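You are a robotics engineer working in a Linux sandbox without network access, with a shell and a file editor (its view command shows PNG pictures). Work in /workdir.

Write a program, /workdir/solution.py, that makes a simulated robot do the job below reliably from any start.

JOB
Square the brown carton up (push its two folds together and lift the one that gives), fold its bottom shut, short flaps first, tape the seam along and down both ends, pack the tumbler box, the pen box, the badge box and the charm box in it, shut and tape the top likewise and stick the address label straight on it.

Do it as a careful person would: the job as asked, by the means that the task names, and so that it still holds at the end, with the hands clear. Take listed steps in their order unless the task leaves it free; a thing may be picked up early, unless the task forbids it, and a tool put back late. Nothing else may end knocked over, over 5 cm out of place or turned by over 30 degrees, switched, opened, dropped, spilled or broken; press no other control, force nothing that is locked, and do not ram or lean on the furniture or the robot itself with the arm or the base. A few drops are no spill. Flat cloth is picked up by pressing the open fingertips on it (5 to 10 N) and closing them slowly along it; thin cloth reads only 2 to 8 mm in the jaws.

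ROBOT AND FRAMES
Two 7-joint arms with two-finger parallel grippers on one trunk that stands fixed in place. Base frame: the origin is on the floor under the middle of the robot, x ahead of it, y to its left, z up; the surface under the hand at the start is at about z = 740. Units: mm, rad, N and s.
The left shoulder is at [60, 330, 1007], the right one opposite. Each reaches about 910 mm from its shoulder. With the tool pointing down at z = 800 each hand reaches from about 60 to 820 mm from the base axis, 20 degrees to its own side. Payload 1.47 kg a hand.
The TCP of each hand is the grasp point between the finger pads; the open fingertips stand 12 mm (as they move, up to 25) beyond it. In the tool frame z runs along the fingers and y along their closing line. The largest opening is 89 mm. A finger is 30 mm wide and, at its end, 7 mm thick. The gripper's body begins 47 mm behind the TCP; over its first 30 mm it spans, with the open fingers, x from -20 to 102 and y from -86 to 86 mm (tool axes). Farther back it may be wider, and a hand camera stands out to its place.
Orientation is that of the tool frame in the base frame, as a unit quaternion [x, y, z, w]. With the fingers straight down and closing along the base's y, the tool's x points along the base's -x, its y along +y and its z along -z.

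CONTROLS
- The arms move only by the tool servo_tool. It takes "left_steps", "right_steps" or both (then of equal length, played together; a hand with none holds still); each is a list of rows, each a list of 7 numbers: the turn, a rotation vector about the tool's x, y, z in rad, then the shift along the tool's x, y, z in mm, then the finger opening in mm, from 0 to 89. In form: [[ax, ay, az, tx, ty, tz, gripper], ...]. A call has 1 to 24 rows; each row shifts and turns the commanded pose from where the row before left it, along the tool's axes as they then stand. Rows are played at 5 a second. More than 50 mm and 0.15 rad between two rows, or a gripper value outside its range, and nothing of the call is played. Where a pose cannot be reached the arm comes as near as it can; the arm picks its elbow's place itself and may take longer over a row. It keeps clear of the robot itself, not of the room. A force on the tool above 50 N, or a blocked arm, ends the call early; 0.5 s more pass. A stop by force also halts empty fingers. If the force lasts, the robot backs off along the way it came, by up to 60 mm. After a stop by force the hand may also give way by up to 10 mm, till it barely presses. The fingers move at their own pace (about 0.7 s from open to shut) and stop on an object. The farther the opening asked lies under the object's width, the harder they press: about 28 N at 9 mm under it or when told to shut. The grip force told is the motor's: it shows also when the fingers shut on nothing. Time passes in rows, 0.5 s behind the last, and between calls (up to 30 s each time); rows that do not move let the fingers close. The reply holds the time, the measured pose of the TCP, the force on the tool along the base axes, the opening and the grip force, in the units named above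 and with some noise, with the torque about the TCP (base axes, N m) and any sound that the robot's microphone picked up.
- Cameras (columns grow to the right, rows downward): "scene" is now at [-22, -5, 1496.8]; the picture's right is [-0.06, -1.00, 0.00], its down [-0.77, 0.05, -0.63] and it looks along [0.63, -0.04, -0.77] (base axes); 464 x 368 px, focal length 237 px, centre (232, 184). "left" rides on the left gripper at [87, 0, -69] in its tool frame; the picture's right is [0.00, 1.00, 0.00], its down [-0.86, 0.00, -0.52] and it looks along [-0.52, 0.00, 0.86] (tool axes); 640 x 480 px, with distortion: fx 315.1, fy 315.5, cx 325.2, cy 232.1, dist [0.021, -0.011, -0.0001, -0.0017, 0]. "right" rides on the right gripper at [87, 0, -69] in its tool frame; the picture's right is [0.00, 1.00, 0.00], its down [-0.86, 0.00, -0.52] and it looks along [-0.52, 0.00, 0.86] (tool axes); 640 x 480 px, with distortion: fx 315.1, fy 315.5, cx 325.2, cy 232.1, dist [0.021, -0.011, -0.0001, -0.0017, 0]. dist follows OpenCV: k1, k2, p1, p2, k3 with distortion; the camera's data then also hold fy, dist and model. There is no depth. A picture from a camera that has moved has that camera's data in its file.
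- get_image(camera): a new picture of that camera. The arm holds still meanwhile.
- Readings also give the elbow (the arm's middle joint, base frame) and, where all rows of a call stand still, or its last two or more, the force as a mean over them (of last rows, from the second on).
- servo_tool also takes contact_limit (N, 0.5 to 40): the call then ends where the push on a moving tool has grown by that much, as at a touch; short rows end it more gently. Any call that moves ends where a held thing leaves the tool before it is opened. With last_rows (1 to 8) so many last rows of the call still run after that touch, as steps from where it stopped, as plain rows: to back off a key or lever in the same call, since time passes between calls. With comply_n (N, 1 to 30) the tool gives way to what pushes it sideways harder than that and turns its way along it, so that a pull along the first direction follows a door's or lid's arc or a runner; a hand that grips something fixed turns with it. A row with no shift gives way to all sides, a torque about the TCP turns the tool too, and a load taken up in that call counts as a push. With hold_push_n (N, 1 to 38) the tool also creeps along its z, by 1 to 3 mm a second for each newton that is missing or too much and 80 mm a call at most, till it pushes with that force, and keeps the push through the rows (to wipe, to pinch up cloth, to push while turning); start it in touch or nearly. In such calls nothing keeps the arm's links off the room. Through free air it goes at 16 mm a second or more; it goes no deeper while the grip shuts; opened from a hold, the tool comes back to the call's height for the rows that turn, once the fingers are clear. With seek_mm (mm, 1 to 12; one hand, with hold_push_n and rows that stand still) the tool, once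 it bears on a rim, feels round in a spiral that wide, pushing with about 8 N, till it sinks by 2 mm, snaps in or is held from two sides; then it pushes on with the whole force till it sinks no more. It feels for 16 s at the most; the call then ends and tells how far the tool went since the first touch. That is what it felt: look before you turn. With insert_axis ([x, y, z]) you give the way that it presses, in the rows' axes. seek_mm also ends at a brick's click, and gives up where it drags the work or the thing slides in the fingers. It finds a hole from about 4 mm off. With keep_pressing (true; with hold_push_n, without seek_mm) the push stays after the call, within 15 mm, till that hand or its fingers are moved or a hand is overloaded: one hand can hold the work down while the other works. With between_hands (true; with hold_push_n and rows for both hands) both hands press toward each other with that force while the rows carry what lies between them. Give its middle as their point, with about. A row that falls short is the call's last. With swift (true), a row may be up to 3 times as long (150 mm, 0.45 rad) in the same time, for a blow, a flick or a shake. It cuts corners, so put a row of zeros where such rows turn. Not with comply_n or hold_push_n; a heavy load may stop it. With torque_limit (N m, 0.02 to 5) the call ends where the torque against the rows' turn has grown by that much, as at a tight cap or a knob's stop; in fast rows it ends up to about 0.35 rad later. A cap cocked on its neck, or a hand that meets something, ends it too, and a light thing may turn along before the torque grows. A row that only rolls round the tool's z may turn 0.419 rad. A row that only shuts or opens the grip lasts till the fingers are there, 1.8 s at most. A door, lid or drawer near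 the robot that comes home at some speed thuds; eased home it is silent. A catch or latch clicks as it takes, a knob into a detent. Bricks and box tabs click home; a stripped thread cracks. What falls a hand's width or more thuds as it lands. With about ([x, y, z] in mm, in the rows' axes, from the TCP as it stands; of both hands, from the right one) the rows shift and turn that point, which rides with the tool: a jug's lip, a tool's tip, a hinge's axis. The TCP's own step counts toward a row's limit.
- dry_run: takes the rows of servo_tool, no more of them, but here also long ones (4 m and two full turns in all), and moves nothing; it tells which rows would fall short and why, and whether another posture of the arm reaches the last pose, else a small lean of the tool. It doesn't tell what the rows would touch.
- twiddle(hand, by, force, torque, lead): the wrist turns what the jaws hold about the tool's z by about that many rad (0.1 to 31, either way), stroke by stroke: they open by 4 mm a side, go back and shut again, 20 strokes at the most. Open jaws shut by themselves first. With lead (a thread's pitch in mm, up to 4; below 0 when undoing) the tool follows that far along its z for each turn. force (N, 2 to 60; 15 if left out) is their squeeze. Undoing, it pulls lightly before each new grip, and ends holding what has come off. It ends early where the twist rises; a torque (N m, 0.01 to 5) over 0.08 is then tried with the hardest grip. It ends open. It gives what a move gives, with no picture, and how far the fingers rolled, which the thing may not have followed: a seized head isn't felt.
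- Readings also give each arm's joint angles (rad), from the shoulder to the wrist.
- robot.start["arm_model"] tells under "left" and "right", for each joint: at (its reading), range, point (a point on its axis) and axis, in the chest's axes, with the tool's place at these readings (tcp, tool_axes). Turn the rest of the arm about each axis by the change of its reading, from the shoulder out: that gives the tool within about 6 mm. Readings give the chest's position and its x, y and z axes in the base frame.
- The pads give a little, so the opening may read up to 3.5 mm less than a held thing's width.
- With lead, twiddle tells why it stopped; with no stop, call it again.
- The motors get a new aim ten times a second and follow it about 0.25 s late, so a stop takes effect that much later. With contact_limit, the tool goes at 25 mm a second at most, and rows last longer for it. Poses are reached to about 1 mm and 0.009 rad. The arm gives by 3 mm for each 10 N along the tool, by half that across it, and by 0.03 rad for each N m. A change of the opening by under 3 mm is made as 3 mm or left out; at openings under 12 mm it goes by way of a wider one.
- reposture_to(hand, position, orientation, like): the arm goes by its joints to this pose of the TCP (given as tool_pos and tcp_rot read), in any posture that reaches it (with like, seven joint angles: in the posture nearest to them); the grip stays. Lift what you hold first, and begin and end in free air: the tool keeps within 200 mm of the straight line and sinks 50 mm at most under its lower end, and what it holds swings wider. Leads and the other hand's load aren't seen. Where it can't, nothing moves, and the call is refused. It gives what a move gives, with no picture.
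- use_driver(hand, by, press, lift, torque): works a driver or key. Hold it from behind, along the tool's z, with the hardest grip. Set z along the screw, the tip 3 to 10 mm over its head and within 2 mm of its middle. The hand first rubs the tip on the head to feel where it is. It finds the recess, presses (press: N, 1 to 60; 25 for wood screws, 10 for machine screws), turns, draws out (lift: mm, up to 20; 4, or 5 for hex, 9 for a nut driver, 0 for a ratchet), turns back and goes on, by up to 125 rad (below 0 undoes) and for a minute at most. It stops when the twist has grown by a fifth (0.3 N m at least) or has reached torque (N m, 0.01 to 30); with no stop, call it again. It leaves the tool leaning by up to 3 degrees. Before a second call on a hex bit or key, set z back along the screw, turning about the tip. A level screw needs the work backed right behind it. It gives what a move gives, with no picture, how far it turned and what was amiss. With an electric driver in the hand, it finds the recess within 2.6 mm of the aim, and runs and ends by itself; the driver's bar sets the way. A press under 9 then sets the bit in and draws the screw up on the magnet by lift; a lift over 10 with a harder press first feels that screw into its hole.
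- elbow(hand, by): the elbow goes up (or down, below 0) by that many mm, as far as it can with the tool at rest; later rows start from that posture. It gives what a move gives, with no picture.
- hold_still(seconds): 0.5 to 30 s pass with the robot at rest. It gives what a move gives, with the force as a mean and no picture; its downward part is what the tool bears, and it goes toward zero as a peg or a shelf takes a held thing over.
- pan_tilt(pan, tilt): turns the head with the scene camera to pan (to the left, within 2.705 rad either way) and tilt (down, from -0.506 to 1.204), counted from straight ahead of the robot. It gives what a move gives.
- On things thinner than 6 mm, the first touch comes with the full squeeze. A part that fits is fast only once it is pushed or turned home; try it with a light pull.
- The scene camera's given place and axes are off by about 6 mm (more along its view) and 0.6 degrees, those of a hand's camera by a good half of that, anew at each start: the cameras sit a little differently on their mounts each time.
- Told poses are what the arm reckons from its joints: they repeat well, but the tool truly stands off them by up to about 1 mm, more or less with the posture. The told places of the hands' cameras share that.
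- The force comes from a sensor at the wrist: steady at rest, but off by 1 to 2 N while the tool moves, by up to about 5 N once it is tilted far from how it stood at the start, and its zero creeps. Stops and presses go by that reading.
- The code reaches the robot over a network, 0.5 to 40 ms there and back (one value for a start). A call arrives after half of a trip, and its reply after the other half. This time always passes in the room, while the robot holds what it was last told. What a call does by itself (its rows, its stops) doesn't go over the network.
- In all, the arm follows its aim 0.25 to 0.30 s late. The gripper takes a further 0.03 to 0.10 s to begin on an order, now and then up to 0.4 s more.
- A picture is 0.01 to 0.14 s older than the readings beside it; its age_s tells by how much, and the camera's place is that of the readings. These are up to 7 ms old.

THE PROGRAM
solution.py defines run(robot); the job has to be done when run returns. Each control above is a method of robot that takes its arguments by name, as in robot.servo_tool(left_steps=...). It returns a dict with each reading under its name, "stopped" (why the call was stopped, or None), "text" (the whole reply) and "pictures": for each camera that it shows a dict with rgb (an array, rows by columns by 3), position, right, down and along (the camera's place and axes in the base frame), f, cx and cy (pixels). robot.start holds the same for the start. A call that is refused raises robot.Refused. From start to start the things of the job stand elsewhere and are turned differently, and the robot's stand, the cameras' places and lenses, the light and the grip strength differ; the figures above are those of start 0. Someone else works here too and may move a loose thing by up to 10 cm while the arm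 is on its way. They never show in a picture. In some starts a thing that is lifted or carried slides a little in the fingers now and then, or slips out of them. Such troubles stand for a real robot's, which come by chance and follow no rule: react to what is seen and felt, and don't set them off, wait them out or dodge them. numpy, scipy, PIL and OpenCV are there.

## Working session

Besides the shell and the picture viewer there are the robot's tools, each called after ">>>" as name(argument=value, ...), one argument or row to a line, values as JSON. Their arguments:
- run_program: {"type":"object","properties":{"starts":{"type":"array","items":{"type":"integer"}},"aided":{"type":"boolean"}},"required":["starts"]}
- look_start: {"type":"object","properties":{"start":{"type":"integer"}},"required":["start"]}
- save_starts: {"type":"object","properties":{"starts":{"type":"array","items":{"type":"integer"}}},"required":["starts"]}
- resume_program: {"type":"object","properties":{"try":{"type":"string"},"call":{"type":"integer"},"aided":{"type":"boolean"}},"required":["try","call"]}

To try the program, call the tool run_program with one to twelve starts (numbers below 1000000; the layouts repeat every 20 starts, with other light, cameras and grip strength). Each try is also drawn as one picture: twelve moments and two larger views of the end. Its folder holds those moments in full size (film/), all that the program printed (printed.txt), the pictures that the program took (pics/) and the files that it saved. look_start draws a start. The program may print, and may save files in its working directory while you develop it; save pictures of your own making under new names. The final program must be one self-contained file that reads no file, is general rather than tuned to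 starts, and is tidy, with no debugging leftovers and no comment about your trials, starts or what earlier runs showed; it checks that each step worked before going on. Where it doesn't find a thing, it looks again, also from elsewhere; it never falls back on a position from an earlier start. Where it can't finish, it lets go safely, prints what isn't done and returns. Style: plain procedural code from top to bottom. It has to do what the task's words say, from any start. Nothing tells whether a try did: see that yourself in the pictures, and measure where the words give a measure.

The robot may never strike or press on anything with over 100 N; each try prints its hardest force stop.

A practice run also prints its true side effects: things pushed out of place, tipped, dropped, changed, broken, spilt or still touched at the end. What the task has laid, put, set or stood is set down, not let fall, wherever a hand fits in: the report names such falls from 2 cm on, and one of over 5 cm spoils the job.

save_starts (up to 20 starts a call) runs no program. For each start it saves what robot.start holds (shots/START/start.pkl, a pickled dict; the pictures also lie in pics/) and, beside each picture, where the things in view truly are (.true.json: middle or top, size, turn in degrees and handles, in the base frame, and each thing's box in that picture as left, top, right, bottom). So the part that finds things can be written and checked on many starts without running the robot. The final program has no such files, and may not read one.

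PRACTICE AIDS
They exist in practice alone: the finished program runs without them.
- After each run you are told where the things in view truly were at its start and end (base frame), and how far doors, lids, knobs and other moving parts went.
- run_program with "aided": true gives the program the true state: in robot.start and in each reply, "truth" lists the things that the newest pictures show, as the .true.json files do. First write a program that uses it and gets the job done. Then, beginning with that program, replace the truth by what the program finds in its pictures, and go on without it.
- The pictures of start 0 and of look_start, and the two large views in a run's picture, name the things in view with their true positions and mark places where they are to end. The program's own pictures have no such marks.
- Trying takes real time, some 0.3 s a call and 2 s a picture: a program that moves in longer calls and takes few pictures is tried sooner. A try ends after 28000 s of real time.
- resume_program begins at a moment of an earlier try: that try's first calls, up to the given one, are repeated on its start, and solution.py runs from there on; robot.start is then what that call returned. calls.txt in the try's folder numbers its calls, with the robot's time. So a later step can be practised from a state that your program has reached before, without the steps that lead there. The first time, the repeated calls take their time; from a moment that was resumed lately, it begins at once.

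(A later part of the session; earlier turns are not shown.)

```bash
cd /workdir; cat src/p4_boxes.py
```

```text
# ---------------------------------------------------------------- carrying boxes

def grip_on(box, grasp, wider=0):
    """A grasp is the camera's side from the box's heading, the lean and the shift toward that side."""
    side, lean, shift = grasp
    toward = heading(box['turn'] + side)
    axes = frame(-Z * cos(lean) - toward * sin(lean), toward)
    width = box['size'][int(side % 180 == 0)]
    tips = box['at'] + shift * toward + (max(4, box['size'][2] - 32) + 15 * abs(sin(lean))) * Z
    return opened(tips_at(tips, axes, width), min(89, width + wider))


def over(pose, height=110):
    return shifted(pose, -height * pose[1][:, 2])


def grasps_of(box):
    for side in (0, 180, 90, 270):
        length, width = box['size'][:2] if side % 180 == 0 else box['size'][1::-1]
        if width < 75:
            for shift in (0, -30, 30, -55, 55) if length > 100 else (0,):
                for lean in (0, -15, 15, -30, -42):
                    yield side, lean, shift


def grip_room(hand, name, box, grasp):
    """The clearance of a grasp from all other things, or 0 if it is beyond the arm."""
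    pose = grip_on(box, grasp, 22)
    if not 300 < max(stretch(hand, pose), stretch(hand, over(pose))) < 700:
        return 0
    return clearance([over(pose, height) for height in (0, 25, 50, 80, 110)], others(name))


def grip_path(box, grasp):
    return [over(grip_on(box, grasp, 22)), grip_on(box, grasp, 22)]


def packing_grasps(name, box):
    """In the carton the camera has to point inward, and the hand has to lean away from the end wall."""
    lean, handy = (0, 70) if box['size'][0] > 100 else (15, -15)
    sides = (0, 180, 90, 270) if box['size'][0] == box['size'][1] else (0, 180)
    grasps = [(side, lean, 0) for side in sides if grip_room('right', name, box, (side, lean, 0)) > 7]
    return sorted(grasps, key=lambda grasp: abs(wrap(box['turn'] + grasp[0] - handy)))


def is_free(name, goal):
    body, (near, left) = points_of(goal), state['table']
    return body[:, 0].min() > near + 20 and body[:, 1].max() < left - 20 and gaps(body, others(name)).min() > 25


def hemmed_in(name, box):
    """Whether the carton, once it stands at the work place, would keep both hands from gripping a box."""
    carton = [block(state['work place'], WORK_TURN, (LENGTH, WIDTH, 188))]
    return gaps(points_of(box), carton).min() < 75 and not any(
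        grip_room(hand, name, box, grasp) > 10 and clearance(filled_in(grip_path(box, grasp)), carton) > 10
        for hand in HANDS for grasp in grasps_of(box))


def plan_move(name):
    """A hand, a grasp and a free place outside the room for the work, within the right hand's reach if possible."""
    box, (near, left) = things[name], state['table']
    options = [(grip_room(hand, name, box, grasp), hand, grasp) for hand in HANDS for grasp in grasps_of(box)]
    options = sorted((option for option in options if option[0] > 5),
                     key=lambda option: abs(option[2][1]) / 10 + abs(option[2][2]) / 20 - min(option[0], 15))
    goals = [block((x, y), turn, box['size']) for x in np.arange(near + 60, near + 430, 30)
             for y in np.arange(-150, left - 60, 30) for turn in range(0, 180, 30)]
    goals.sort(key=lambda goal: abs(np.linalg.norm((goal['at'] - shoulder('right'))[:2]) - 560))
    fallback = None
    for goal in goals if options else []:
        if not is_free(name, goal) or gaps(state['work room'], [goal]).min() < 20 or hemmed_in(name, goal):
            continue
        handy = packing_grasps(name, goal)
        for _, hand, grasp in options[:12] if handy or not fallback else []:
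            if (grip_room(hand, name, goal, grasp) > 10 and reachable(hand, grip_path(box, grasp))
                    and reachable(hand, grip_path(goal, grasp))):
                fallback = hand, grasp, goal
                if handy:
                    return fallback
                break
    return fallback


def plan_slide(name):
    """A hand and the path of its fingertips, on top of a box that cannot be gripped, to a place where it can."""
    box = things[name]
    room = min(8, gaps(points_of(box), others(name)).min() - 1)
    for shift in [distance * heading(toward) for distance in (40, 80, 120, 160, 200) for toward in range(60, 301, 15)]:
        goal = dict(box, at=box['at'] + shift)
        if (not is_free(name, goal) or gaps(points_of(box) + np.linspace(0, shift, 9)[:, None], others(name)).min() < room
                or max(grip_room(hand, name, goal, grasp) for hand in HANDS for grasp in grasps_of(goal)) < 18):
            continue
        options = []
        for hand, lean, aside, camera in itertools.product(HANDS, (15, 30, 45), (0, -35, 35), (0, 90, -90)):
            outward = bearing(box['at'] - shoulder(hand)) + aside
            axes = frame(heading(outward) * sin(lean) - Z * cos(lean), heading(outward + camera))
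            first = tips_on(box['at'] + box['size'][2] * Z, Z, axes, 0)
            path = [shifted(first, 30 * Z), first, shifted(first, shift)]
            if max(stretch(hand, pose) for pose in path) < 700:
                options.append((clearance(filled_in(path), others(name)), hand, path))
        for room_for_hand, hand, path in sorted(options, key=lambda option: -min(option[0], 25))[:4]:
            if room_for_hand > 6 and reachable(hand, path):
                return hand, path
    raise RuntimeError('the %s cannot be reached or has no free place' % name)


def seize(hand, name, grasp, onward):
    """Takes a box after a last look at it. False if it was not there or did not stay in the jaws."""
    box = things[name]
    make_way(hand, grip_on(box, grasp), *onward)
    insist(travel(hand, *grip_path(box, grasp)))
    found = spot(picture(hand), name)
    if not found or found['form'] != box['form'] or np.linalg.norm(found['at'] - box['at']) > 15:
        return False
    period = 90 if box['size'][0] == box['size'][1] else 180
    if found['clear']:
        box.update(at=found['at'], turn=box['turn'] + wrap(found['turn'] - box['turn'], period))
    grip, width = grip_on(box, grasp, 22), grip_on(box, grasp)[2]
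    if not (go(hand, over(grip), over(grip, 25 + box['size'][2] / 2), step=25) or go(hand, grip, contact_limit=8)):
        set_jaws(hand, width - 9)
        grip = opened(grip, width - 9)
        if holds(hand, width) and not go(hand, over(grip, 20), step=7) and not go(hand, over(grip)) and holds(hand, width):
            state['load'][hand] = (points_of(things.pop(name)) - grip[0]) @ grip[1]
            return True
    set_jaws(hand, min(89, width + 22))
    back_off(hand, over(aim(hand)))
    return False


def holds(hand, width):
    return abs(reading(hand, 'width') + 1 - width) < 5 and reading(hand, 'finger_force') > 8


def lower(hand, pose):
    """Lowers what the hand holds till it stands. Gives how far above the pose that was."""
    if not go(hand, shifted(pose, 12 * Z), contact_limit=5):
        go(hand, shifted(pose, -36 * Z), step=1.5, contact_limit=4)
    return measured(hand)[0][2] - pose[0][2]


def release(hand, opening):
    set_jaws(hand, min(89, opening))
    state['load'][hand] = ()


def carry(name, hand, grasp, goal, entry, slack):
    """Carries a box to a place, which it comes down to from the height entry.

    If it is stopped more than slack above that place, it goes back to where it stood.
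    """
    source, width = things[name], grip_on(goal, grasp)[2]
    place = grip_on(goal, grasp, -9)
    above = shifted(place, (entry - goal['at'][2]) * Z)
    if not seize(hand, name, grasp, [above]):
        return
    if (travel(hand, above, place) or not holds(hand, width) or lower(hand, place) > slack) and holds(hand, width):
        back_off(hand, raised(hand, aim(hand), above[0][2]))
        goal, place = source, grip_on(source, grasp, -9)
        above = shifted(place, 70 * Z)
        insist(travel(hand, above, place))
        lower(hand, place)
    release(hand, width + 9)
    back_off(hand, shifted(aim(hand), max(0, above[0][2] + 40 - aim(hand)[0][2]) * Z))
    things[name] = dict(goal, form=source['form'])


def move_aside(name):
    plan = plan_move(name)
    if plan:
        carry(name, *plan, TABLE + 70, 18)
    else:
        hand, (above, first, last) = plan_slide(name)
        make_way(hand, first, last)
        insist(travel(hand, above, first, last))
        bear_down(hand, first, 7)
        go(hand, shifted(aim(hand), last[0] - first[0]), step=8)
        back_off(hand, shifted(aim(hand), 30 * Z))
        things[name]['at'] = things[name]['at'] + last[0] - first[0]
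    find(name)


def clear_work_room(points):
    """Moves the boxes that stand in the room which the next steps need."""
    state['work room'] = points[points[:, 2] < TABLE + 90]
    for _ in range(10):
        in_the_way = [name for name in BOXES if gaps(state['work room'], [things[name]]).min() < 8 or hemmed_in(name, things[name])]
        if not in_the_way:
            return
        move_aside(in_the_way[0])
    raise RuntimeError('the boxes could not be moved out of the way')


# ---------------------------------------------------------------- packing

def in_carton(along, across, height):
    """A point from the carton's middle: along its seam, across it away from the robot, and at a height."""
    carton = things['carton']
    return point(carton['at'] + along * heading(carton['turn']) + across * heading(carton['turn'] - 90), height)


def push_to_near_wall():
    """Slides the tumbler box from the middle of the carton to its near wall, which makes room for the others."""
    along, across = heading(things['carton']['turn']), heading(things['carton']['turn'] - 90)
    path = [tips_at(in_carton(-33, place, height), frame(-Z * cos(tilt) + across * sin(tilt), along), 0)
            for place, height, tilt in ((52, 960, 20), (52, 810, 20), (52, 785, 20), (42, 782, 14), (34, 778, 6),
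                                        (26, 772, 0), (15, 770, -5), (0, 770, -8), (-17, 770, -8), (-8, 775, -4), (0, 980, 0))]
    insist(travel('right', *path))
    if not go('right', path[1], step=15) and not go('right', path[2], contact_limit=6):
        go('right', *path[3:-2], step=5, contact_limit=10)
        back_off('right', path[-2])
    back_off('right', shifted(aim('right'), (1005 - aim('right')[0][2]) * Z))


def inside(name):
    """Whether a box shows within the carton's walls, seen from above."""
    view = look('right', in_carton(0, 0, TABLE + 187), 260)
    floor = np.array([[in_carton(along, across, TABLE + 40) for along in range(-120, 121, 4)] for across in range(-84, 85, 4)])
    return 16 * sample(view, coloured(view, name), floor).sum() > 500


def pack(name, along, height):
    """Sets a box down in the carton; the long ones go to its right end and the small ones to its left."""
    across = {'tumbler box': -4, 'pen box': 12}.get(name, 0)
    for _ in range(8):
        box = things[name]
        if box['size'][2] > 60:
            raise RuntimeError('the %s stands on end' % name)
        grasp = next((grasp for grasp in packing_grasps(name, box) if reachable('right', grip_path(box, grasp))), None)
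        if grasp is None:
            move_aside(name)
            continue
        goal = dict(box, at=in_carton(along, across, height), turn=things['carton']['turn'] - 180 * (along > 0) - grasp[0])
        carry(name, 'right', grasp, goal, TABLE + 220, TABLE + 102 - height - box['size'][2])
        if inside(name):
            return things.pop(name)
        things[name] = box
        find_carton()
        find(name)
    raise RuntimeError('the %s could not be packed' % name)


def pack_boxes():
    floor = TABLE + 7
    state['work room'] = points_of(dict(things['carton'], size=things['carton']['size'] + 20))
    pack('tumbler box', -33, floor)
    push_to_near_wall()
    pack('pen box', -33, floor)
    badge = pack('badge box', 82, floor)
    pack('charm box', 74, floor + badge['size'][2])
    find_carton()
```

```bash
cd /workdir; cat src/p5_carton.py
```

```text
# ---------------------------------------------------------------- squaring the carton up

STAND_TURN, WORK_TURN = 92, 120
INVERTED, UPRIGHT = TABLE + 188.5, TABLE + 105.5       # the shut upper face, standing on the top flaps and on the bottom


def fixed_things():
    return others('carton', *BOXES)


def erecting_pose(carton, hand, angle, squeeze, sink=0):
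    """The left fingertips push the fold that stays down; the right ones lift the other fold, then pull its corner over."""
    along = heading(carton['turn'])
    lean = np.clip(angle - 25, 0, 48) if hand == 'left' else np.clip((angle - 20) * 0.6, 0, 38)
    axes = frame(-Z * cos(lean) - along * sin(lean), heading(carton['turn'] - 90))
    inward = -SIDE[hand] * (along * cos(lean) - Z * sin(lean))
    fold = 208 - 170 * (1 - cos(min(angle, 90)))
    if hand == 'left':
        height = 2.4 + 14 * sin(lean)
        bulge = (3.5 - max(0, height - 3.5) * cos(angle)) / sin(angle) if angle > 25 else 0
        return carton['at'] + (fold - squeeze + bulge) * along + height * Z - 7 * inward - 25 * axes[:, 2], axes, 0
    corner = (fold - 240 - 170 * cos(angle) - 3.5 * sin(angle) + squeeze) * along + (5 + 170 * sin(angle) - sink) * Z
    return carton['at'] + corner - 12 * inward - 15.5 * axes[:, 2], axes, 0


def erecting_path(carton, hand):
    path = [erecting_pose(carton, hand, angle, 0) for angle in (2, 30, 60, 90) + (110, 130) * (hand == 'right')]
    first = erecting_pose(carton, hand, 2, -10)
    return [shifted(first, 50 * Z), first] + path


def squeeze_pose(hand, place, turn, roll, pitch, half):
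    """The open fingertips bear on an end wall, half from the place; roll is about the line between the hands."""
    outward = SIDE[hand] * heading(turn)
    up = spin(heading(turn), roll) @ Z
    axes = frame(-outward * cos(pitch) - up * sin(pitch), up)
    return place + half * outward - 22.5 * axes[:, 2] + 12 * np.sign(pitch) * (up - axes[:, 0]), axes, 45


def air_place():
    return point(state['work place'] + [-35, 10, 0], TABLE + 215)


def standing_stages(place, turn):
    """A quarter turn that stands the lying tube on its top flaps; it is gripped 29.5 mm off its middle."""
    goal = point(state['work place'] + 29.5 * heading(STAND_TURN - 90) - 20 * X, TABLE + 136)
    return ([(point(place, TABLE + height), turn, -40, 25) for height in (118, 190)]
            + [(air_place(), STAND_TURN, roll, 25) for roll in (-40, -10, 20, 50)]
            + [(goal + height * Z, STAND_TURN, 50, 25) for height in (60, 0)])


def swivelling_stages(place, turn):
    """Turns the standing carton to the heading in which both arms can work on it."""
    return [(point(at, TABLE + height), toward, 0, 35) for at, height, toward in (
        (place, 136, turn), (place, 166, turn), (state['work place'], 166, WORK_TURN), (state['work place'], 136, WORK_TURN))]


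def flipping_stages(place, turn):
    """A half turn from the top flaps onto the taped bottom."""
    goal = point(state['work place'], TABLE + 73)
    return ([(point(place, TABLE + height), turn, 180, -35) for height in (116, 166)]
            + [(air_place(), 100, roll, np.interp(roll, [0, 40, 140, 180], [35, 20, -20, -35])) for roll in range(180, -1, -10)]
            + [(goal + height * Z, WORK_TURN, 0, 35) for height in (80, 0)])


def room_at_work_place():
    """Points that the carton and the hands take up low over the table at the work place."""
    place = state['work place']
    flip = flipping_stages(place, WORK_TURN)
    ends = [flip[0], flip[-1], standing_stages(place, WORK_TURN)[-1]]
    hands = swept([squeeze_pose(hand, *stage, half) for hand in HANDS for stage in ends for half in (115, 150)])
    return np.vstack([hands, points_of(block(place, WORK_TURN, (LENGTH + 20, WIDTH + 20, 187))),
                      points_of(block(place - 20 * X, STAND_TURN, (LENGTH + 20, WIDTH + 20, 187))),
                      points_of(block(air_place(), 100, (LENGTH, 160, 30))) + 35 * Z])


def choose_work_place():
    costs = {}
    for x in range(470, 571, 10):
        for y in range(-260, -149, 10):
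            state['work place'] = point((x, y), TABLE)
            room = gaps(room_at_work_place(), fixed_things()).min()
            too_far = stretch('right', squeeze_pose('right', point((x, y), INVERTED + 50), WORK_TURN, 0, 42, 150)) - 690
            costs[x, y] = np.hypot(x - 505, y + 230) + 10 * max(0, 25 - room, too_far, state['table'][0] + 125 - x)
    state['work place'] = point(min(costs, key=costs.get), TABLE)


def tube_of(carton):
    return carton['at'] - 85 * heading(carton['turn'])


def room_for_erecting(carton):
    grips = [squeeze_pose(hand, *standing_stages(tube_of(carton), carton['turn'])[0], half) for hand in HANDS for half in (115, 150)]
    return swept(filled_in(erecting_path(carton, 'left')) + filled_in(erecting_path(carton, 'right')) + grips)


def can_erect(carton, margin):
    stages = standing_stages(tube_of(carton), carton['turn'])
    return (gaps(room_for_erecting(carton), fixed_things()).min() > 3
            and all(on_table(erecting_pose(carton, hand, 2, 0)[0], 20) and reachable(hand, erecting_path(carton, hand), margin)
                    and reachable(hand, [squeeze_pose(hand, *stage, 115) for stage in stages], margin) for hand in HANDS))


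def dragging_paths(way):
    """For each hand, the poses of fingertips that press on the flat carton all the way, as far apart as can be."""
    choices = {hand: [] for hand in HANDS}
    for hand in HANDS:
        for local in [np.array([a, b, 8]) for a in range(-180, 181, 60) for b in range(-110, 111, 55)]:
            places = [stage['at'] + spin(Z, stage['turn']) @ local for stage in way]
            side = unit(point(np.mean(places, axis=0) - shoulder(hand), 0))
            path = [tips_on(place, Z, frame(-Z + 0.45 * side, side), 0) for place in places]
            if (all(on_table(place, 25) and 320 < stretch(hand, pose) < 670 for place, pose in zip(places, path))
                    and clearance(path, fixed_things()) > 15):
                choices[hand].append(path)
    pairs = [(min(a[0][1] - b[0][1] for a, b in zip(left, right)), left, right) for left in choices['left'] for right in choices['right']]
    pairs = [pair for pair in pairs if pair[0] > 150]
    best = max(pairs, key=lambda pair: np.linalg.norm(pair[1][0][0] - pair[2][0][0]), default=None)
    return best and dict(zip(HANDS, best[1:]))


def plan_drag(carton):
    """The shortest slide and turn to a place where the carton can be squared up, else a part of that turn."""
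    near = state['table'][0]
    turns = sorted({carton['turn'] + np.clip(wrap(turn - carton['turn']), -70, 70) for turn in range(70, 121, 10)})
    goals = [block((x, y), turn, FLAT) for x in np.arange(near + 130, near + 280, 20) for y in range(-360, -139, 20) for turn in turns]
    goals.sort(key=lambda goal: np.linalg.norm(goal['at'] - carton['at']) + 2 * abs(goal['turn'] - carton['turn']))
    room = min(15, gaps(points_of(carton), fixed_things()).min() - 1)
    for margin, goal in itertools.product((0.15, 0.1), goals):
        way = [block(carton['at'] + share * (goal['at'] - carton['at']), carton['turn'] + share * (goal['turn'] - carton['turn']), FLAT)
               for share in np.linspace(0, 1, 9)]
        if gaps(np.vstack([points_of(stage) for stage in way]), fixed_things()).min() < room:
            continue
        paths = dragging_paths(way)
        if paths and (abs(goal['turn'] - 95) > 30 or all(can_erect(dict(goal, turn=goal['turn'] + more), margin) for more in (8, -8, 0))):
            return way, paths
    raise RuntimeError('the flat carton cannot be brought within reach of both hands')


def line_up_carton():
    """Clears the room for the work, and drags the flat carton round if it lies badly for the two hands."""
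    for drags in range(6):
        carton = things['carton']
        if can_erect(carton, 0.08 if drags else 0.15):
            clear_work_room(np.vstack([room_at_work_place(), room_for_erecting(carton), points_of(carton)]))
            return
        way, paths = plan_drag(carton)
        clear_work_room(np.vstack([room_at_work_place(), room_for_erecting(way[-1]), *map(points_of, way)]))
        for hand in HANDS:
            insist(travel(hand, shifted(paths[hand][0], 30 * Z), *paths[hand]))
        for hand in HANDS:
            bear_down(hand, paths[hand][0], 13)
        move({hand: [shifted(pose, aim(hand)[0] - paths[hand][0][0]) for pose in paths[hand]] for hand in HANDS}, step=10)
        for hand in HANDS:
            back_off(hand, shifted(aim(hand), 100 * Z))
        find_flat_carton()
    raise RuntimeError('the flat carton could not be lined up')


def lying_form(angle):
    """The tube on its long wall, with its short walls raised by that angle."""
    shift = -170 * cos(angle) * X
    bottom = cuboid((LENGTH, 272, 0)) - shift / 2
    return (LENGTH + abs(shift[0]), 272, WIDTH), [(np.vstack([bottom, bottom + shift + WIDTH * sin(angle) * Z]), 1)]


def raise_fold(carton):
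    """Pushes the two folds together and lifts the right one; False if it did not come up."""
    def pose_of(hand, *stage):
        return erecting_pose(carton, hand, *stage)
    for hand in HANDS:
        insist(travel(hand, *erecting_path(carton, hand)))
    stopped = (both(pose_of, (2, -10), contact_limit=10)
               or both(pose_of, (2, 8), (2.5, 16), (3.5, 16), (5, 15), (7, 13), (10, 10), (14, 7), (20, 5), step=4))
    if not stopped and force('right') @ heading(carton['turn']) < -2.5:
        return not both(pose_of, *[(angle, 4 if angle < 70 else 3) for angle in range(30, 91, 10)], step=12)
    for hand in HANDS:
        back_off(hand, shifted(aim(hand), 20 * SIDE[hand] * heading(carton['turn'])), shifted(aim(hand), 120 * Z))
    return False


def square_up():
    for _ in range(4):
        line_up_carton()
        carton = things['carton']
        find_flat_carton()
        if np.linalg.norm(things['carton']['at'] - carton['at']) < 15:
            carton = things['carton']
            if raise_fold(carton):
                break
            find_flat_carton()
    else:
        raise RuntimeError('the carton did not open')
    along = heading(carton['turn'])
    things['carton'] = block(tube_of(carton), carton['turn'], (LENGTH, 272, WIDTH))
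    go('right', erecting_pose(carton, 'right', 90, 3, 3))
    back_off('left', shifted(aim('left'), 10 * along + 25 * Z), shifted(aim('left'), 110 * along + 200 * Z))
    go('right', *[erecting_pose(carton, 'right', angle, 1, 3) for angle in (100, 110, 120, 129)], step=10)
    wait(15)       # the creases take a set while they are bent past square
    go('right', *[erecting_pose(carton, 'right', angle, -2, -2) for angle in range(120, 69, -10)], step=12)
    back_off('right', shifted(aim('right'), 60 * Z - 50 * along))
    angles = (90, 80, 100, 68, 50, 10)
    state['carton forms'] = [lying_form(angle) for angle in angles]
    find('carton')
    things['carton']['turn'] = 90 + wrap(things['carton']['turn'] - 90, 180)
    if angles[things['carton']['form']] < 60:
        raise RuntimeError('the carton did not stay square')


def turn_carton(stages, form):
    """Squeezes the carton between both hands, carries it through the stages and sets it down."""
    def pose_of(hand, stage, half=115, height=0):
        return shifted(squeeze_pose(hand, *stage, half), height * Z)
    bring_both(pose_of, (stages[0], 150, 15), *[(stage,) for stage in stages], (stages[-1], 150, 15))
    insist(both(pose_of, (stages[0], 140)) or both(pose_of, (stages[0],), step=4))
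    state['carton held'] = min(SIDE[hand] * force(hand) @ heading(stages[0][1]) for hand in HANDS) > 7
    if not state['carton held']:
        raise RuntimeError('the hands found no hold on the carton')
    insist(both(pose_of, *[(stage,) for stage in stages[1:-1]], (stages[-1], 115, 18), step=20, twist=5))
    both(pose_of, (stages[-1], 115, -4), step=2, contact_limit=4)
    release_carton()
    state['carton forms'] = [form]
    things['carton'] = block(*stages[-1][:2], form[0])


def release_carton():
    line = unit(point(aim('left')[0] - aim('right')[0], 0))
    for distance, step in ((14, 3), (22, 20)):
        move({hand: [shifted(aim(hand), distance * SIDE[hand] * line)] for hand in HANDS}, step=step)
    state['carton held'] = False


def find_carton():
    view = find('carton')
    things['carton']['turn'] = WORK_TURN + wrap(things['carton']['turn'] - WORK_TURN, 180)
    return view


def open_form(height, filling):
    """The carton with its upper flaps standing; what shows inside it, up to the height filling, does not count."""
    size = (LENGTH, WIDTH, height)
    return size, [(cuboid(size), 1), (cuboid((LENGTH - 7, WIDTH - 7, filling)), 0)]


def stand_carton():
    turn_carton(standing_stages(things['carton']['at'], things['carton']['turn']), open_form(271, 0))
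    turn_carton(swivelling_stages(state['work place'] - 20 * X, STAND_TURN), open_form(271, 0))
    find_carton()
    true_up_camera()


def flip_carton():
    turn_carton(flipping_stages(things['carton']['at'], things['carton']['turn']), open_form(188, 60))
    find_carton()


# ---------------------------------------------------------------- folding the flaps

def pitched(outward, pitch):
    """Tool axes for a hand that comes from outward, pointing down by pitch, with its camera up."""
    return frame(-outward * cos(pitch) - Z * sin(pitch), Z * cos(pitch) - outward * sin(pitch))


def fold_short_flaps(top):
    """Both hands bend the short flaps past level and hold them there, so that they stay low."""
    def pose_of(hand, angle, gap=0):
        outward = SIDE[hand] * heading(things['carton']['turn'])
        along, normal = Z * cos(angle) - outward * sin(angle), outward * cos(angle) + Z * sin(angle)
        place = in_carton(121.7 * SIDE[hand], 0, top - 5.5) + 55 * along + (1.75 + gap) * normal
        return tips_on(place, normal, pitched(outward, np.interp(angle, [0, 90, 135], [42, 50, 62])), 50)
    bring_both(pose_of, (0, 25), (0,), (45,), (90,), (110,), (50,), (40, 100))
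    stopped = both(pose_of, (0, 5)) or both(pose_of, *[(angle,) for angle in range(10, 91, 10)], step=12)
    down = not stopped and all(force(hand)[2] < 14 for hand in HANDS)
    if down:
        both(pose_of, (100,), (110,), step=5, contact_limit=8)
        wait(12)
    both(pose_of, *[(angle, 3) for angle in range(100, 49, -10)], step=12)
    both(pose_of, (40, 100))
    if not down:
        raise RuntimeError('the short flaps would not go down')


def edge_pose(hand, top, angle, lift=0):
    """The fingertips bear on the free edge of a long flap: the left ones on the near flap, the right ones on the far one."""
    along, across = heading(things['carton']['turn']), heading(things['carton']['turn'] - 90)
    place, lean = (100, -0.65) if hand == 'left' else (-40, 0.2)
    depth = np.interp(angle, [0, 3, 8, 20, 30, 45, 60, 90], [2.5, 5, 7, 7, 5, 3.2, 2.5, 2])
    edge = in_carton(place, -SIDE[hand] * (86.7 - 85 * sin(angle) + 1.75 * cos(angle)), top - 1.8 + 85 * cos(angle) + 1.75 * sin(angle))
    return tips_on(edge + (lift - depth) * Z, Z, frame(-Z + lean * along, across), 0)


def fold_long_flaps(top):
    """While the right hand keeps the short flaps down, the left folds the near flap; then the right folds the far one."""
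    angles = (0, 3, 8, 14, 20, 30, 45, 60, 75, 90)
    paths = {hand: [edge_pose(hand, top, 0, 15)] + [edge_pose(hand, top, angle) for angle in angles] for hand in HANDS}
    keep_down = [(in_carton(0, 35, top + height), frame(-Z, heading(things['carton']['turn'] - 90)), 89) for height in (125, 50, 1.5)]
    insist(travel('right', *keep_down, keep_down[0], *paths['right']))
    insist(travel('left', *paths['left']))
    insist(go('right', keep_down[1]) or go('right', keep_down[2], step=8))
    for hand in HANDS:
        insist(go(hand, *paths[hand], step=6))
        if force(hand)[2] > 15:
            raise RuntimeError('a long flap would not go down')
        if hand == 'left':
            back_off('right', opened(keep_down[0], 40), edge_pose('right', top, 0, 25))
        wait(5)
        back_off(hand, *[edge_pose(hand, top, angle, 6) for angle in (80, 65, 50, 40)], edge_pose(hand, top, 40, 70))


def folded_form(top):
    """The carton with its long flaps sprung half open again."""
    height = top - TABLE
    flaps = [np.vstack([cuboid((240, 0, 0), (0, 87 * side), height), cuboid((240, 0, 0), (0, 20 * side), height + 52)])
             for side in (-1, 1)]
    return (LENGTH, WIDTH, height + 60), [(part, 1) for part in [cuboid((LENGTH, WIDTH, height - 2))] + flaps]


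def fold_flaps(top):
    fold_short_flaps(top)
    fold_long_flaps(top)
    state['carton forms'] = [folded_form(top)]
    find_carton()
```

```bash
cd /workdir; cat src/p7_label.py src/p8_run.py src/d0_debug.py; cat src/mk.sh src/rs.sh; cat dev/r4.py dev/r5.py; cat dev/all.sh
```

```text
# ---------------------------------------------------------------- the label

def pinch_pose(tips, pointing, pitch, camera_side, opening):
    """The jaws one above the other, with the fingers pointing that way and down by pitch."""
    axes = frame(heading(pointing) * cos(pitch) - Z * sin(pitch), heading(pointing + 90 * camera_side))
    return tips - 25 * axes[:, 2], axes, opening


def laying_pose(camera_side, height, pitch, back=0, opening=0):
    return pinch_pose(in_carton(42 + back, 41, UPRIGHT + height), things['carton']['turn'] - 180, pitch, camera_side, opening)


def take_label():
    """Pinches the end of the label that stands out over its block; gives the side on which the camera then is."""
    for _ in range(4):
        find('label block')
        stand = things['label block']
        pointing = wrap(stand['turn'], 180)
        end = stand['at'] + 90 * Z - 42 * heading(pointing)
        paths = {side: [pinch_pose(end - back * heading(pointing), pointing, 0, side, 24) for back in (50, 0)] for side in (-1, 1)}
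        sides = [side for side in paths if clearance(paths[side], others('label block')) > 10 and reachable('left', paths[side])]
        if not sides:
            break
        ready, pinch = paths[sides[0]]
        insist(travel('left', ready, pinch))
        if go('left', pinch, step=10, contact_limit=6):
            back_off('left', ready)
            continue
        set_jaws('left', 0)
        go('left', opened(shifted(pinch, 50 * Z), 0), step=5)
        state['load']['left'] = np.array([[x, y, 125] for x in (-38, 38) for y in (-50, 50)])
        return sides[0]
    raise RuntimeError('the label could not be taken')


def label_on_carton():
    """Where the label lies on the carton, seen from above, or None."""
    view = look('right', in_carton(0, 0, UPRIGHT), 280)
    found = match(view, 'label', [[(cuboid((*LABEL, 0), foot=UPRIGHT - TABLE), 1)]], in_carton(0, 41, TABLE), [things['carton']['turn']])
    return found if found['seen'] > 0.3 and gaps(found['at'][None] + Z, [things['carton']])[0] < 0 else None


def lay_label(side):
    """Lowers the label till its free end lies on the carton, and draws the jaws off its other end."""
    make_way('left', laying_pose(side, 100, 38))
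    insist(travel('left', laying_pose(side, 100, 38), laying_pose(side, 16, 38), laying_pose(side, 16, 42, 50)))
    insist(go('left', laying_pose(side, 16, 38), step=8))
    go('left', laying_pose(side, 17, 42, 0, 10))
    go('left', laying_pose(side, 17, 42, 50, 10), step=5)
    state['load']['left'] = ()
    back_off('left', shifted(aim('left'), 80 * Z))


def rub_label(label):
    """Presses it on all over, from its middle outward."""
    lengthwise = heading(things['carton']['turn'] + wrap(label['turn'] - things['carton']['turn'], 180))
    poses = [tips_on(point(label['at'] + along * lengthwise, UPRIGHT), Z, pitched(lengthwise, 65), opening)
             for opening in (14, 50) for along in (0, -24, -48, 24, 48)]
    make_way('left', *poses)
    insist(travel('left', shifted(poses[0], 15 * Z), *poses))
    for pose in poses:
        insist(go('left', shifted(pose, 15 * Z)))
        bear_down('left', shifted(pose, -3 * Z), 9)
        back_off('left', shifted(pose, 15 * Z))
    back_off('left', shifted(aim('left'), 80 * Z))


def stick_label():
    for _ in range(3):
        lay_label(take_label())
        label = label_on_carton()
        if label:
            rub_label(label)
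            label = label_on_carton()
            if not label or abs(wrap(label['turn'] - things['carton']['turn'], 90)) > 6:
                raise RuntimeError('the label does not lie straight on the carton')
            return
    raise RuntimeError('the label did not stay on the carton')


# ---------------------------------------------------------------- the job

def let_go():
    """Sets down whatever is still held and takes both hands away."""
    if state.get('carton held'):
        move({hand: [shifted(aim(hand), (TABLE + 60 - aim(hand)[0][2]) * Z)] for hand in HANDS}, contact_limit=5)
        release_carton()
    if 'gun home' in state and len(state['load']['right']):
        lay_gun_down()
    for hand in HANDS:
        if len(state['load'][hand]):
            lower(hand, shifted(aim(hand), (TABLE + 50 - aim(hand)[0][2]) * Z))
            release(hand, reading(hand, 'width') + 12)
        back_off(hand, raised(hand, aim(hand), 1020))
        park(hand)


def run(robot):
    begin(robot)
    steps = [('finding the things', survey), ('choosing a place to work', choose_work_place),
             ('squaring the carton up', square_up), ('standing it on its top flaps', stand_carton),
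             ('folding the bottom', fold_flaps, INVERTED), ('taping the bottom', tape_seam, INVERTED),
             ('turning the carton over', flip_carton), ('packing the boxes', pack_boxes),
             ('folding the top', fold_flaps, UPRIGHT), ('taping the top', tape_seam, UPRIGHT),
             ('sticking the label on', stick_label)]
    try:
        while steps:
            steps[0][1](*steps[0][2:])
            steps.pop(0)
        print('The carton is packed, taped and labelled.')
    except (RuntimeError, robot.Refused) as trouble:
        print('Stopped: %s. Not done: %s.' % (trouble, ', '.join(step[0] for step in steps)))
    try:
        let_go()
    except (RuntimeError, robot.Refused) as trouble:
        print('The hands could not be parked: %s.' % trouble)


# ---------------------------------------------------------------- development only
import json, time, sys, traceback
np.set_printoptions(precision=1, suppress=True, linewidth=200)
LOG = open('log.txt', 'w')
TRUE = {}
def log(*a):
    print('%.0f' % state['readings'].get('clock', 0), *a, file=LOG, flush=True)
def save(camera, name):
    c = state['robot'].get_image(camera=camera)['pictures'][camera]
    cv2.imwrite(name + '.png', c['rgb'][..., ::-1])
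    json.dump({k: (v.tolist() if hasattr(v, 'tolist') else v) for k, v in c.items() if k != 'rgb'}, open(name + '.json', 'w'))
_move, _change_posture, _spot, _picture = move, change_posture, spot, picture
def caller():
    f = sys._getframe(2); names = []
    while f and len(names) < 2:
        if f.f_code.co_name not in ('go', 'move', '<lambda>', 'both', 'wrapped', '<listcomp>'): names.append(f.f_code.co_name)
        f = f.f_back
    return '<'.join(names)
def move(paths, *a, **k):
    r = _move(paths, *a, **k)
    log(caller(), *['%s %s F%s w%.1f' % (h[0], measured(h)[0].round().astype(int), force(h), reading(h, 'width')) + (' g%.0f' % reading(h, 'finger_force') if 'gun home' in state and h == 'right' else '') for h in paths], state['sounds'][-1].strip().split('\n')[0][:40], ('STOP ' + r[:110]) if r else '')
    if r and 'short' in r: log('   joints', [reading(h, 'joint angles').round(2).tolist() for h in paths], [p[-1][0] for p in paths.values()], state['readings']['text'].split('head pan')[-1][20:250].strip())
    return r
def change_posture(hand, path, tried):
    q = reading(hand, 'joint angles'); r = _change_posture(hand, path, tried); log('POSTURE', hand, q, reading(hand, 'joint angles'), r or ''); return r
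COUNT = [0]
def picture(camera):
    robot = state['robot']
    class Spy:
        def get_image(self, camera):
            r = robot.get_image(camera=camera); c = r['pictures'][camera]; COUNT[0] += 1; name = 'v%02d' % COUNT[0]
            cv2.imwrite(name + '.png', c['rgb'][..., ::-1])
            json.dump(dict({k: (v.tolist() if hasattr(v, 'tolist') else v) for k, v in c.items() if k != 'rgb'}, camera=camera, white=state['white'][camera].tolist()), open(name + '.json', 'w'))
            TRUE.clear(); TRUE.update({t['name'].replace('brown carton ', ''): t for t in r.get('truth', [])})
            return r
    state['robot'] = Spy()
    try: return _picture(camera)
    finally: state['robot'] = robot
def spot(view, name):
    f = _spot(view, name); t = TRUE.get({'gun': 'blue tape gun'}.get(name, name)); s = ''
    if t and 'centre' in t: s = 'true %s %s' % (t['centre'], t['yaw'])
    if name == 'carton' and 'left wall' in TRUE and 'right wall' in TRUE and 'brown carton' in TRUE:
        s = 'true %s %s ' % ((np.array(TRUE['left wall']['centre']) + TRUE['right wall']['centre']) / 2, TRUE['brown carton']['yaw'] + 180) + ' '.join('%s=%.0f' % (''.join(w[0] if w != 'back' else 'k' for w in n.split()), t['now']) for n, t in sorted(TRUE.items()) if 'now' in t)
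    log('SPOT v%02d' % COUNT[0], name, f and '%s %.1f form %d %s' % (f['at'][:2], f['turn'], f['form'], 'clear' if f['clear'] else 'UNCLEAR'), s)
    return f
_hub = hub_in_hand
def hub_in_hand():
    r = _hub(); t = TRUE.get('blue tape gun'); s = ''
    if t:
        place, axes, _ = measured('right'); plane = axes @ spin(Y, -GUN_TILT) @ spin(X, 90)
        s = 'true centre %s handle %s' % ((t['centre'] - place) @ plane, (np.array(t['handles'][0]) - place) @ plane)
    log('HUB v%02d' % COUNT[0], r, s); return r
def traced(f):
    def wrapped(*a, **k):
        log('==', f.__name__, *[x for x in a if isinstance(x, (str, int, float, tuple)) and len(str(x)) < 40])
        try: r = f(*a, **k)
        except Exception as e: log('RAISED', f.__name__, repr(e)[:200]); raise
        if isinstance(r, (bool, np.bool_, float)): log('   ->', f.__name__, r if isinstance(r, (bool, np.bool_)) else round(r, 1))
        if f.__name__ in KEEP: dump(f.__name__)
        return r
    return wrapped
KEEP = ('survey', 'choose_work_place', 'square_up', 'stand_carton', 'fold_flaps', 'tape_seam', 'flip_carton', 'pack_boxes', 'pack', 'stick_label')
def dump(name):
    wait(0.5)
    d = {k: v for k, v in state.items() if k not in ('robot', 'readings', 'sounds', 'work room', 'fixtures')}
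    import pickle; pickle.dump((d, things, state['fixtures']), open('at%04.0f_%s.pkl' % (state['readings']['clock'], name), 'wb'))
for n in KEEP + ('plan_drag', 'raise_fold', 'turn_carton', 'true_up_camera', 'fold_short_flaps', 'fold_long_flaps', 'bridge_flaps', 'take_gun', 'run_tape', 'poise_gun', 'lay_gun_down', 'keep_gun_at_home', 'hold_beside_seam', 'roll', 'lift_gun', 'move_aside', 'carry', 'seize', 'lower', 'bear_down', 'inside', 'can_follow', 'tape_share', 'is_taped', 'lay_label', 'rub_label', 'push_to_near_wall', 'take_label', 'let_go'):
    globals()[n] = traced(globals()[n])

def restore(robot, data):
    import pickle, base64
    d, t, f = pickle.loads(base64.b64decode(data))
    state.update(d); state.update(robot=robot, readings=dict(robot.start), sounds=[], fixtures=f); things.update(t)
    state['work room'] = np.zeros((1, 3))
_match = match
def match(view, name, *a):
    f = _match(view, name, *a)
    if name == 'label': log('LABEL v%02d' % COUNT[0], f, TRUE.get('address label'))
    return f
#!/bin/bash
cd /workdir/src; cat "$@" > ../solution.py; python3 -m py_compile ../solution.py; python3 undefined.py ../solution.py; date
#!/bin/bash
# usage: rs.sh try pklprefix body.py   -> builds a solution.py that goes on from that dump; prints the call number
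cd /workdir/src; pk=$(ls ../runs/$1/at$2_*.pkl | head -1)
echo "DUMP = '$(base64 -w0 $pk)'" > ../tmp/dump.py
./mk.sh p[1-8]_*.py d0_debug.py ../tmp/dump.py $3
t=$((10#$2)); grep hold_still ../runs/$1/calls.txt | awk -v t=$t '($2-t)^2<0.6'
def dry(hand, poses):
    return state['robot'].dry_run(**{hand + '_steps': rows_of([aim(hand), *poses])})['text'][:200].replace('\n', ' | ')
def joints(): return reading('right', 'joint angles').round(2).tolist(), reading('right', 'elbow').round().tolist()
def run(robot):
    begin(robot); survey()
    take_gun(); go('right', raised('right', aim('right'), 1000), carrying_pose(), step=30); measure_slip(); log(joints())
    carton = things['carton']; things['carton'] = block((500, -230), 120, (247, 177, 20))
    log('travel', travel('right', *stroke_path(INVERTED))); measure_slip(); log(joints())
    lay_gun_down(); keep_gun_at_home()
    for top in (INVERTED, UPRIGHT):
      for tilt in (8, 18, 28):
        for sign in (-1, 1):
          try:
            state['gun slip'] = 3, tilt - GUN_TILT
            path = stroke_path(top)
            seeds = np.array([[-0.3, -0.2, 0, 2.1, -1.5, -1.2, -0.9] if sign < 0 else [-0.3, -0.2, 0, 2.1, 1.6, 1.2, 2.2]])
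            q, miss, _ = solve_arm('right', path[0], seeds, 30)
            go('right', raised('right', aim('right'), 1150))
            log('CASE', top, tilt, sign, swing('right', q[0]), go('right', path[0]), joints())
            raise_elbow('right'); log('  up', joints(), dry('right', path[1:]))
            q = reading('right', 'joint angles')[None]; log('  ease %.2f' % ease('right', q, path)[0])
            for a, b in ((1, 4), (4, 8), (8, 11), (11, 13), (13, 15), (15, 18), (18, 22), (22, 24)):
                q = reading('right', 'joint angles')[None]
                for pose in filled_in([aim('right')] + path[a:b]): q = solve_arm('right', pose, q, 3)[0]
                r = _move({'right': path[a:b]}, step=20, twist=5); log('  ', b, *joints(), 'model', q[0].round(2).tolist(), r or '')
            _move({'right': [taping_pose(40, top + 110, 36), hovering_pose(top, 60)]})
          except (RuntimeError, robot.Refused) as e: log(e)
def gun_pose(roller, ahead, up):
    side, tilt = np.cross(ahead, up), state['tilt']
    return roller - 187 * ahead + 33.5 * up + side, frame(ahead * sin(tilt) - side * cos(tilt), -ahead), 0
def where(tag):
    save('right', tag)
    for camera in ('right', 'scene', 'left'):
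        t = {t['name']: t for t in state['robot'].get_image(camera=camera).get('truth', [])}.get('blue tape gun')
        if t:
            place, axes, _ = measured('right'); c, h = (t['centre'] - place) @ axes, (np.array(t['handles'][0]) - place) @ axes
            log(tag, camera, 'centre', c, 'handle', h, 'tilt %.1f' % np.degrees(np.arctan2(c[2] - h[2], h[0] - c[0])), force('right'), reading('right', 'torque').round(3).tolist(), reading('right', 'joint angles')); return
    log(tag, 'unseen')
def run(robot):
    begin(robot)
    for hand in HANDS: park(hand)
    state['table'] = 352, 328; things['gun'] = block((678, -653), -4, (310, 126, 60))
    for tilt in (10, 19):
        state['tilt'] = tilt
        find('gun'); gun = things.pop('gun'); rest = resting_gun_pose(gun); ready = opened(over(rest), 56)
        log(travel('right', ready, rest)); save('right', 'a%d' % tilt)
        go('right', opened(over(rest, 40), 56), step=25); go('right', opened(rest, 56), contact_limit=8); set_jaws('right', 0); where('b%d' % tilt)
        go('right', shifted(rest, 80 * Z), step=8); wait(1); where('c%d' % tilt)
        go('right', shifted(rest, 200 * Z - 100 * X + 60 * Y), step=30); wait(3); where('d%d' % tilt); save('scene', 's%d' % tilt)
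        go('right', shifted(rest, 60 * Z)); lower('right', rest); where('e%d' % tilt); release('right', 56); back_off('right', over(aim('right'))); things['gun'] = gun
#!/bin/bash
cd /workdir/dev; export OMP_NUM_THREADS=1; (python3 fake.py 0 1 2 3 4 5 6 7 8 9 > ../tmp/f0.txt 2>&1 &  python3 fake.py 10 11 12 13 14 15 16 17 18 19 > ../tmp/f1.txt 2>&1; wait); cat ../tmp/f0.txt ../tmp/f1.txt | sed 's/The carton is packed, taped and labelled./OK/; s/Not done.*//; s/the \(left\|right\) arm/\1/g; s/change_posture/cp/g' | grep -v "^   sim" | cut -c1-400
```

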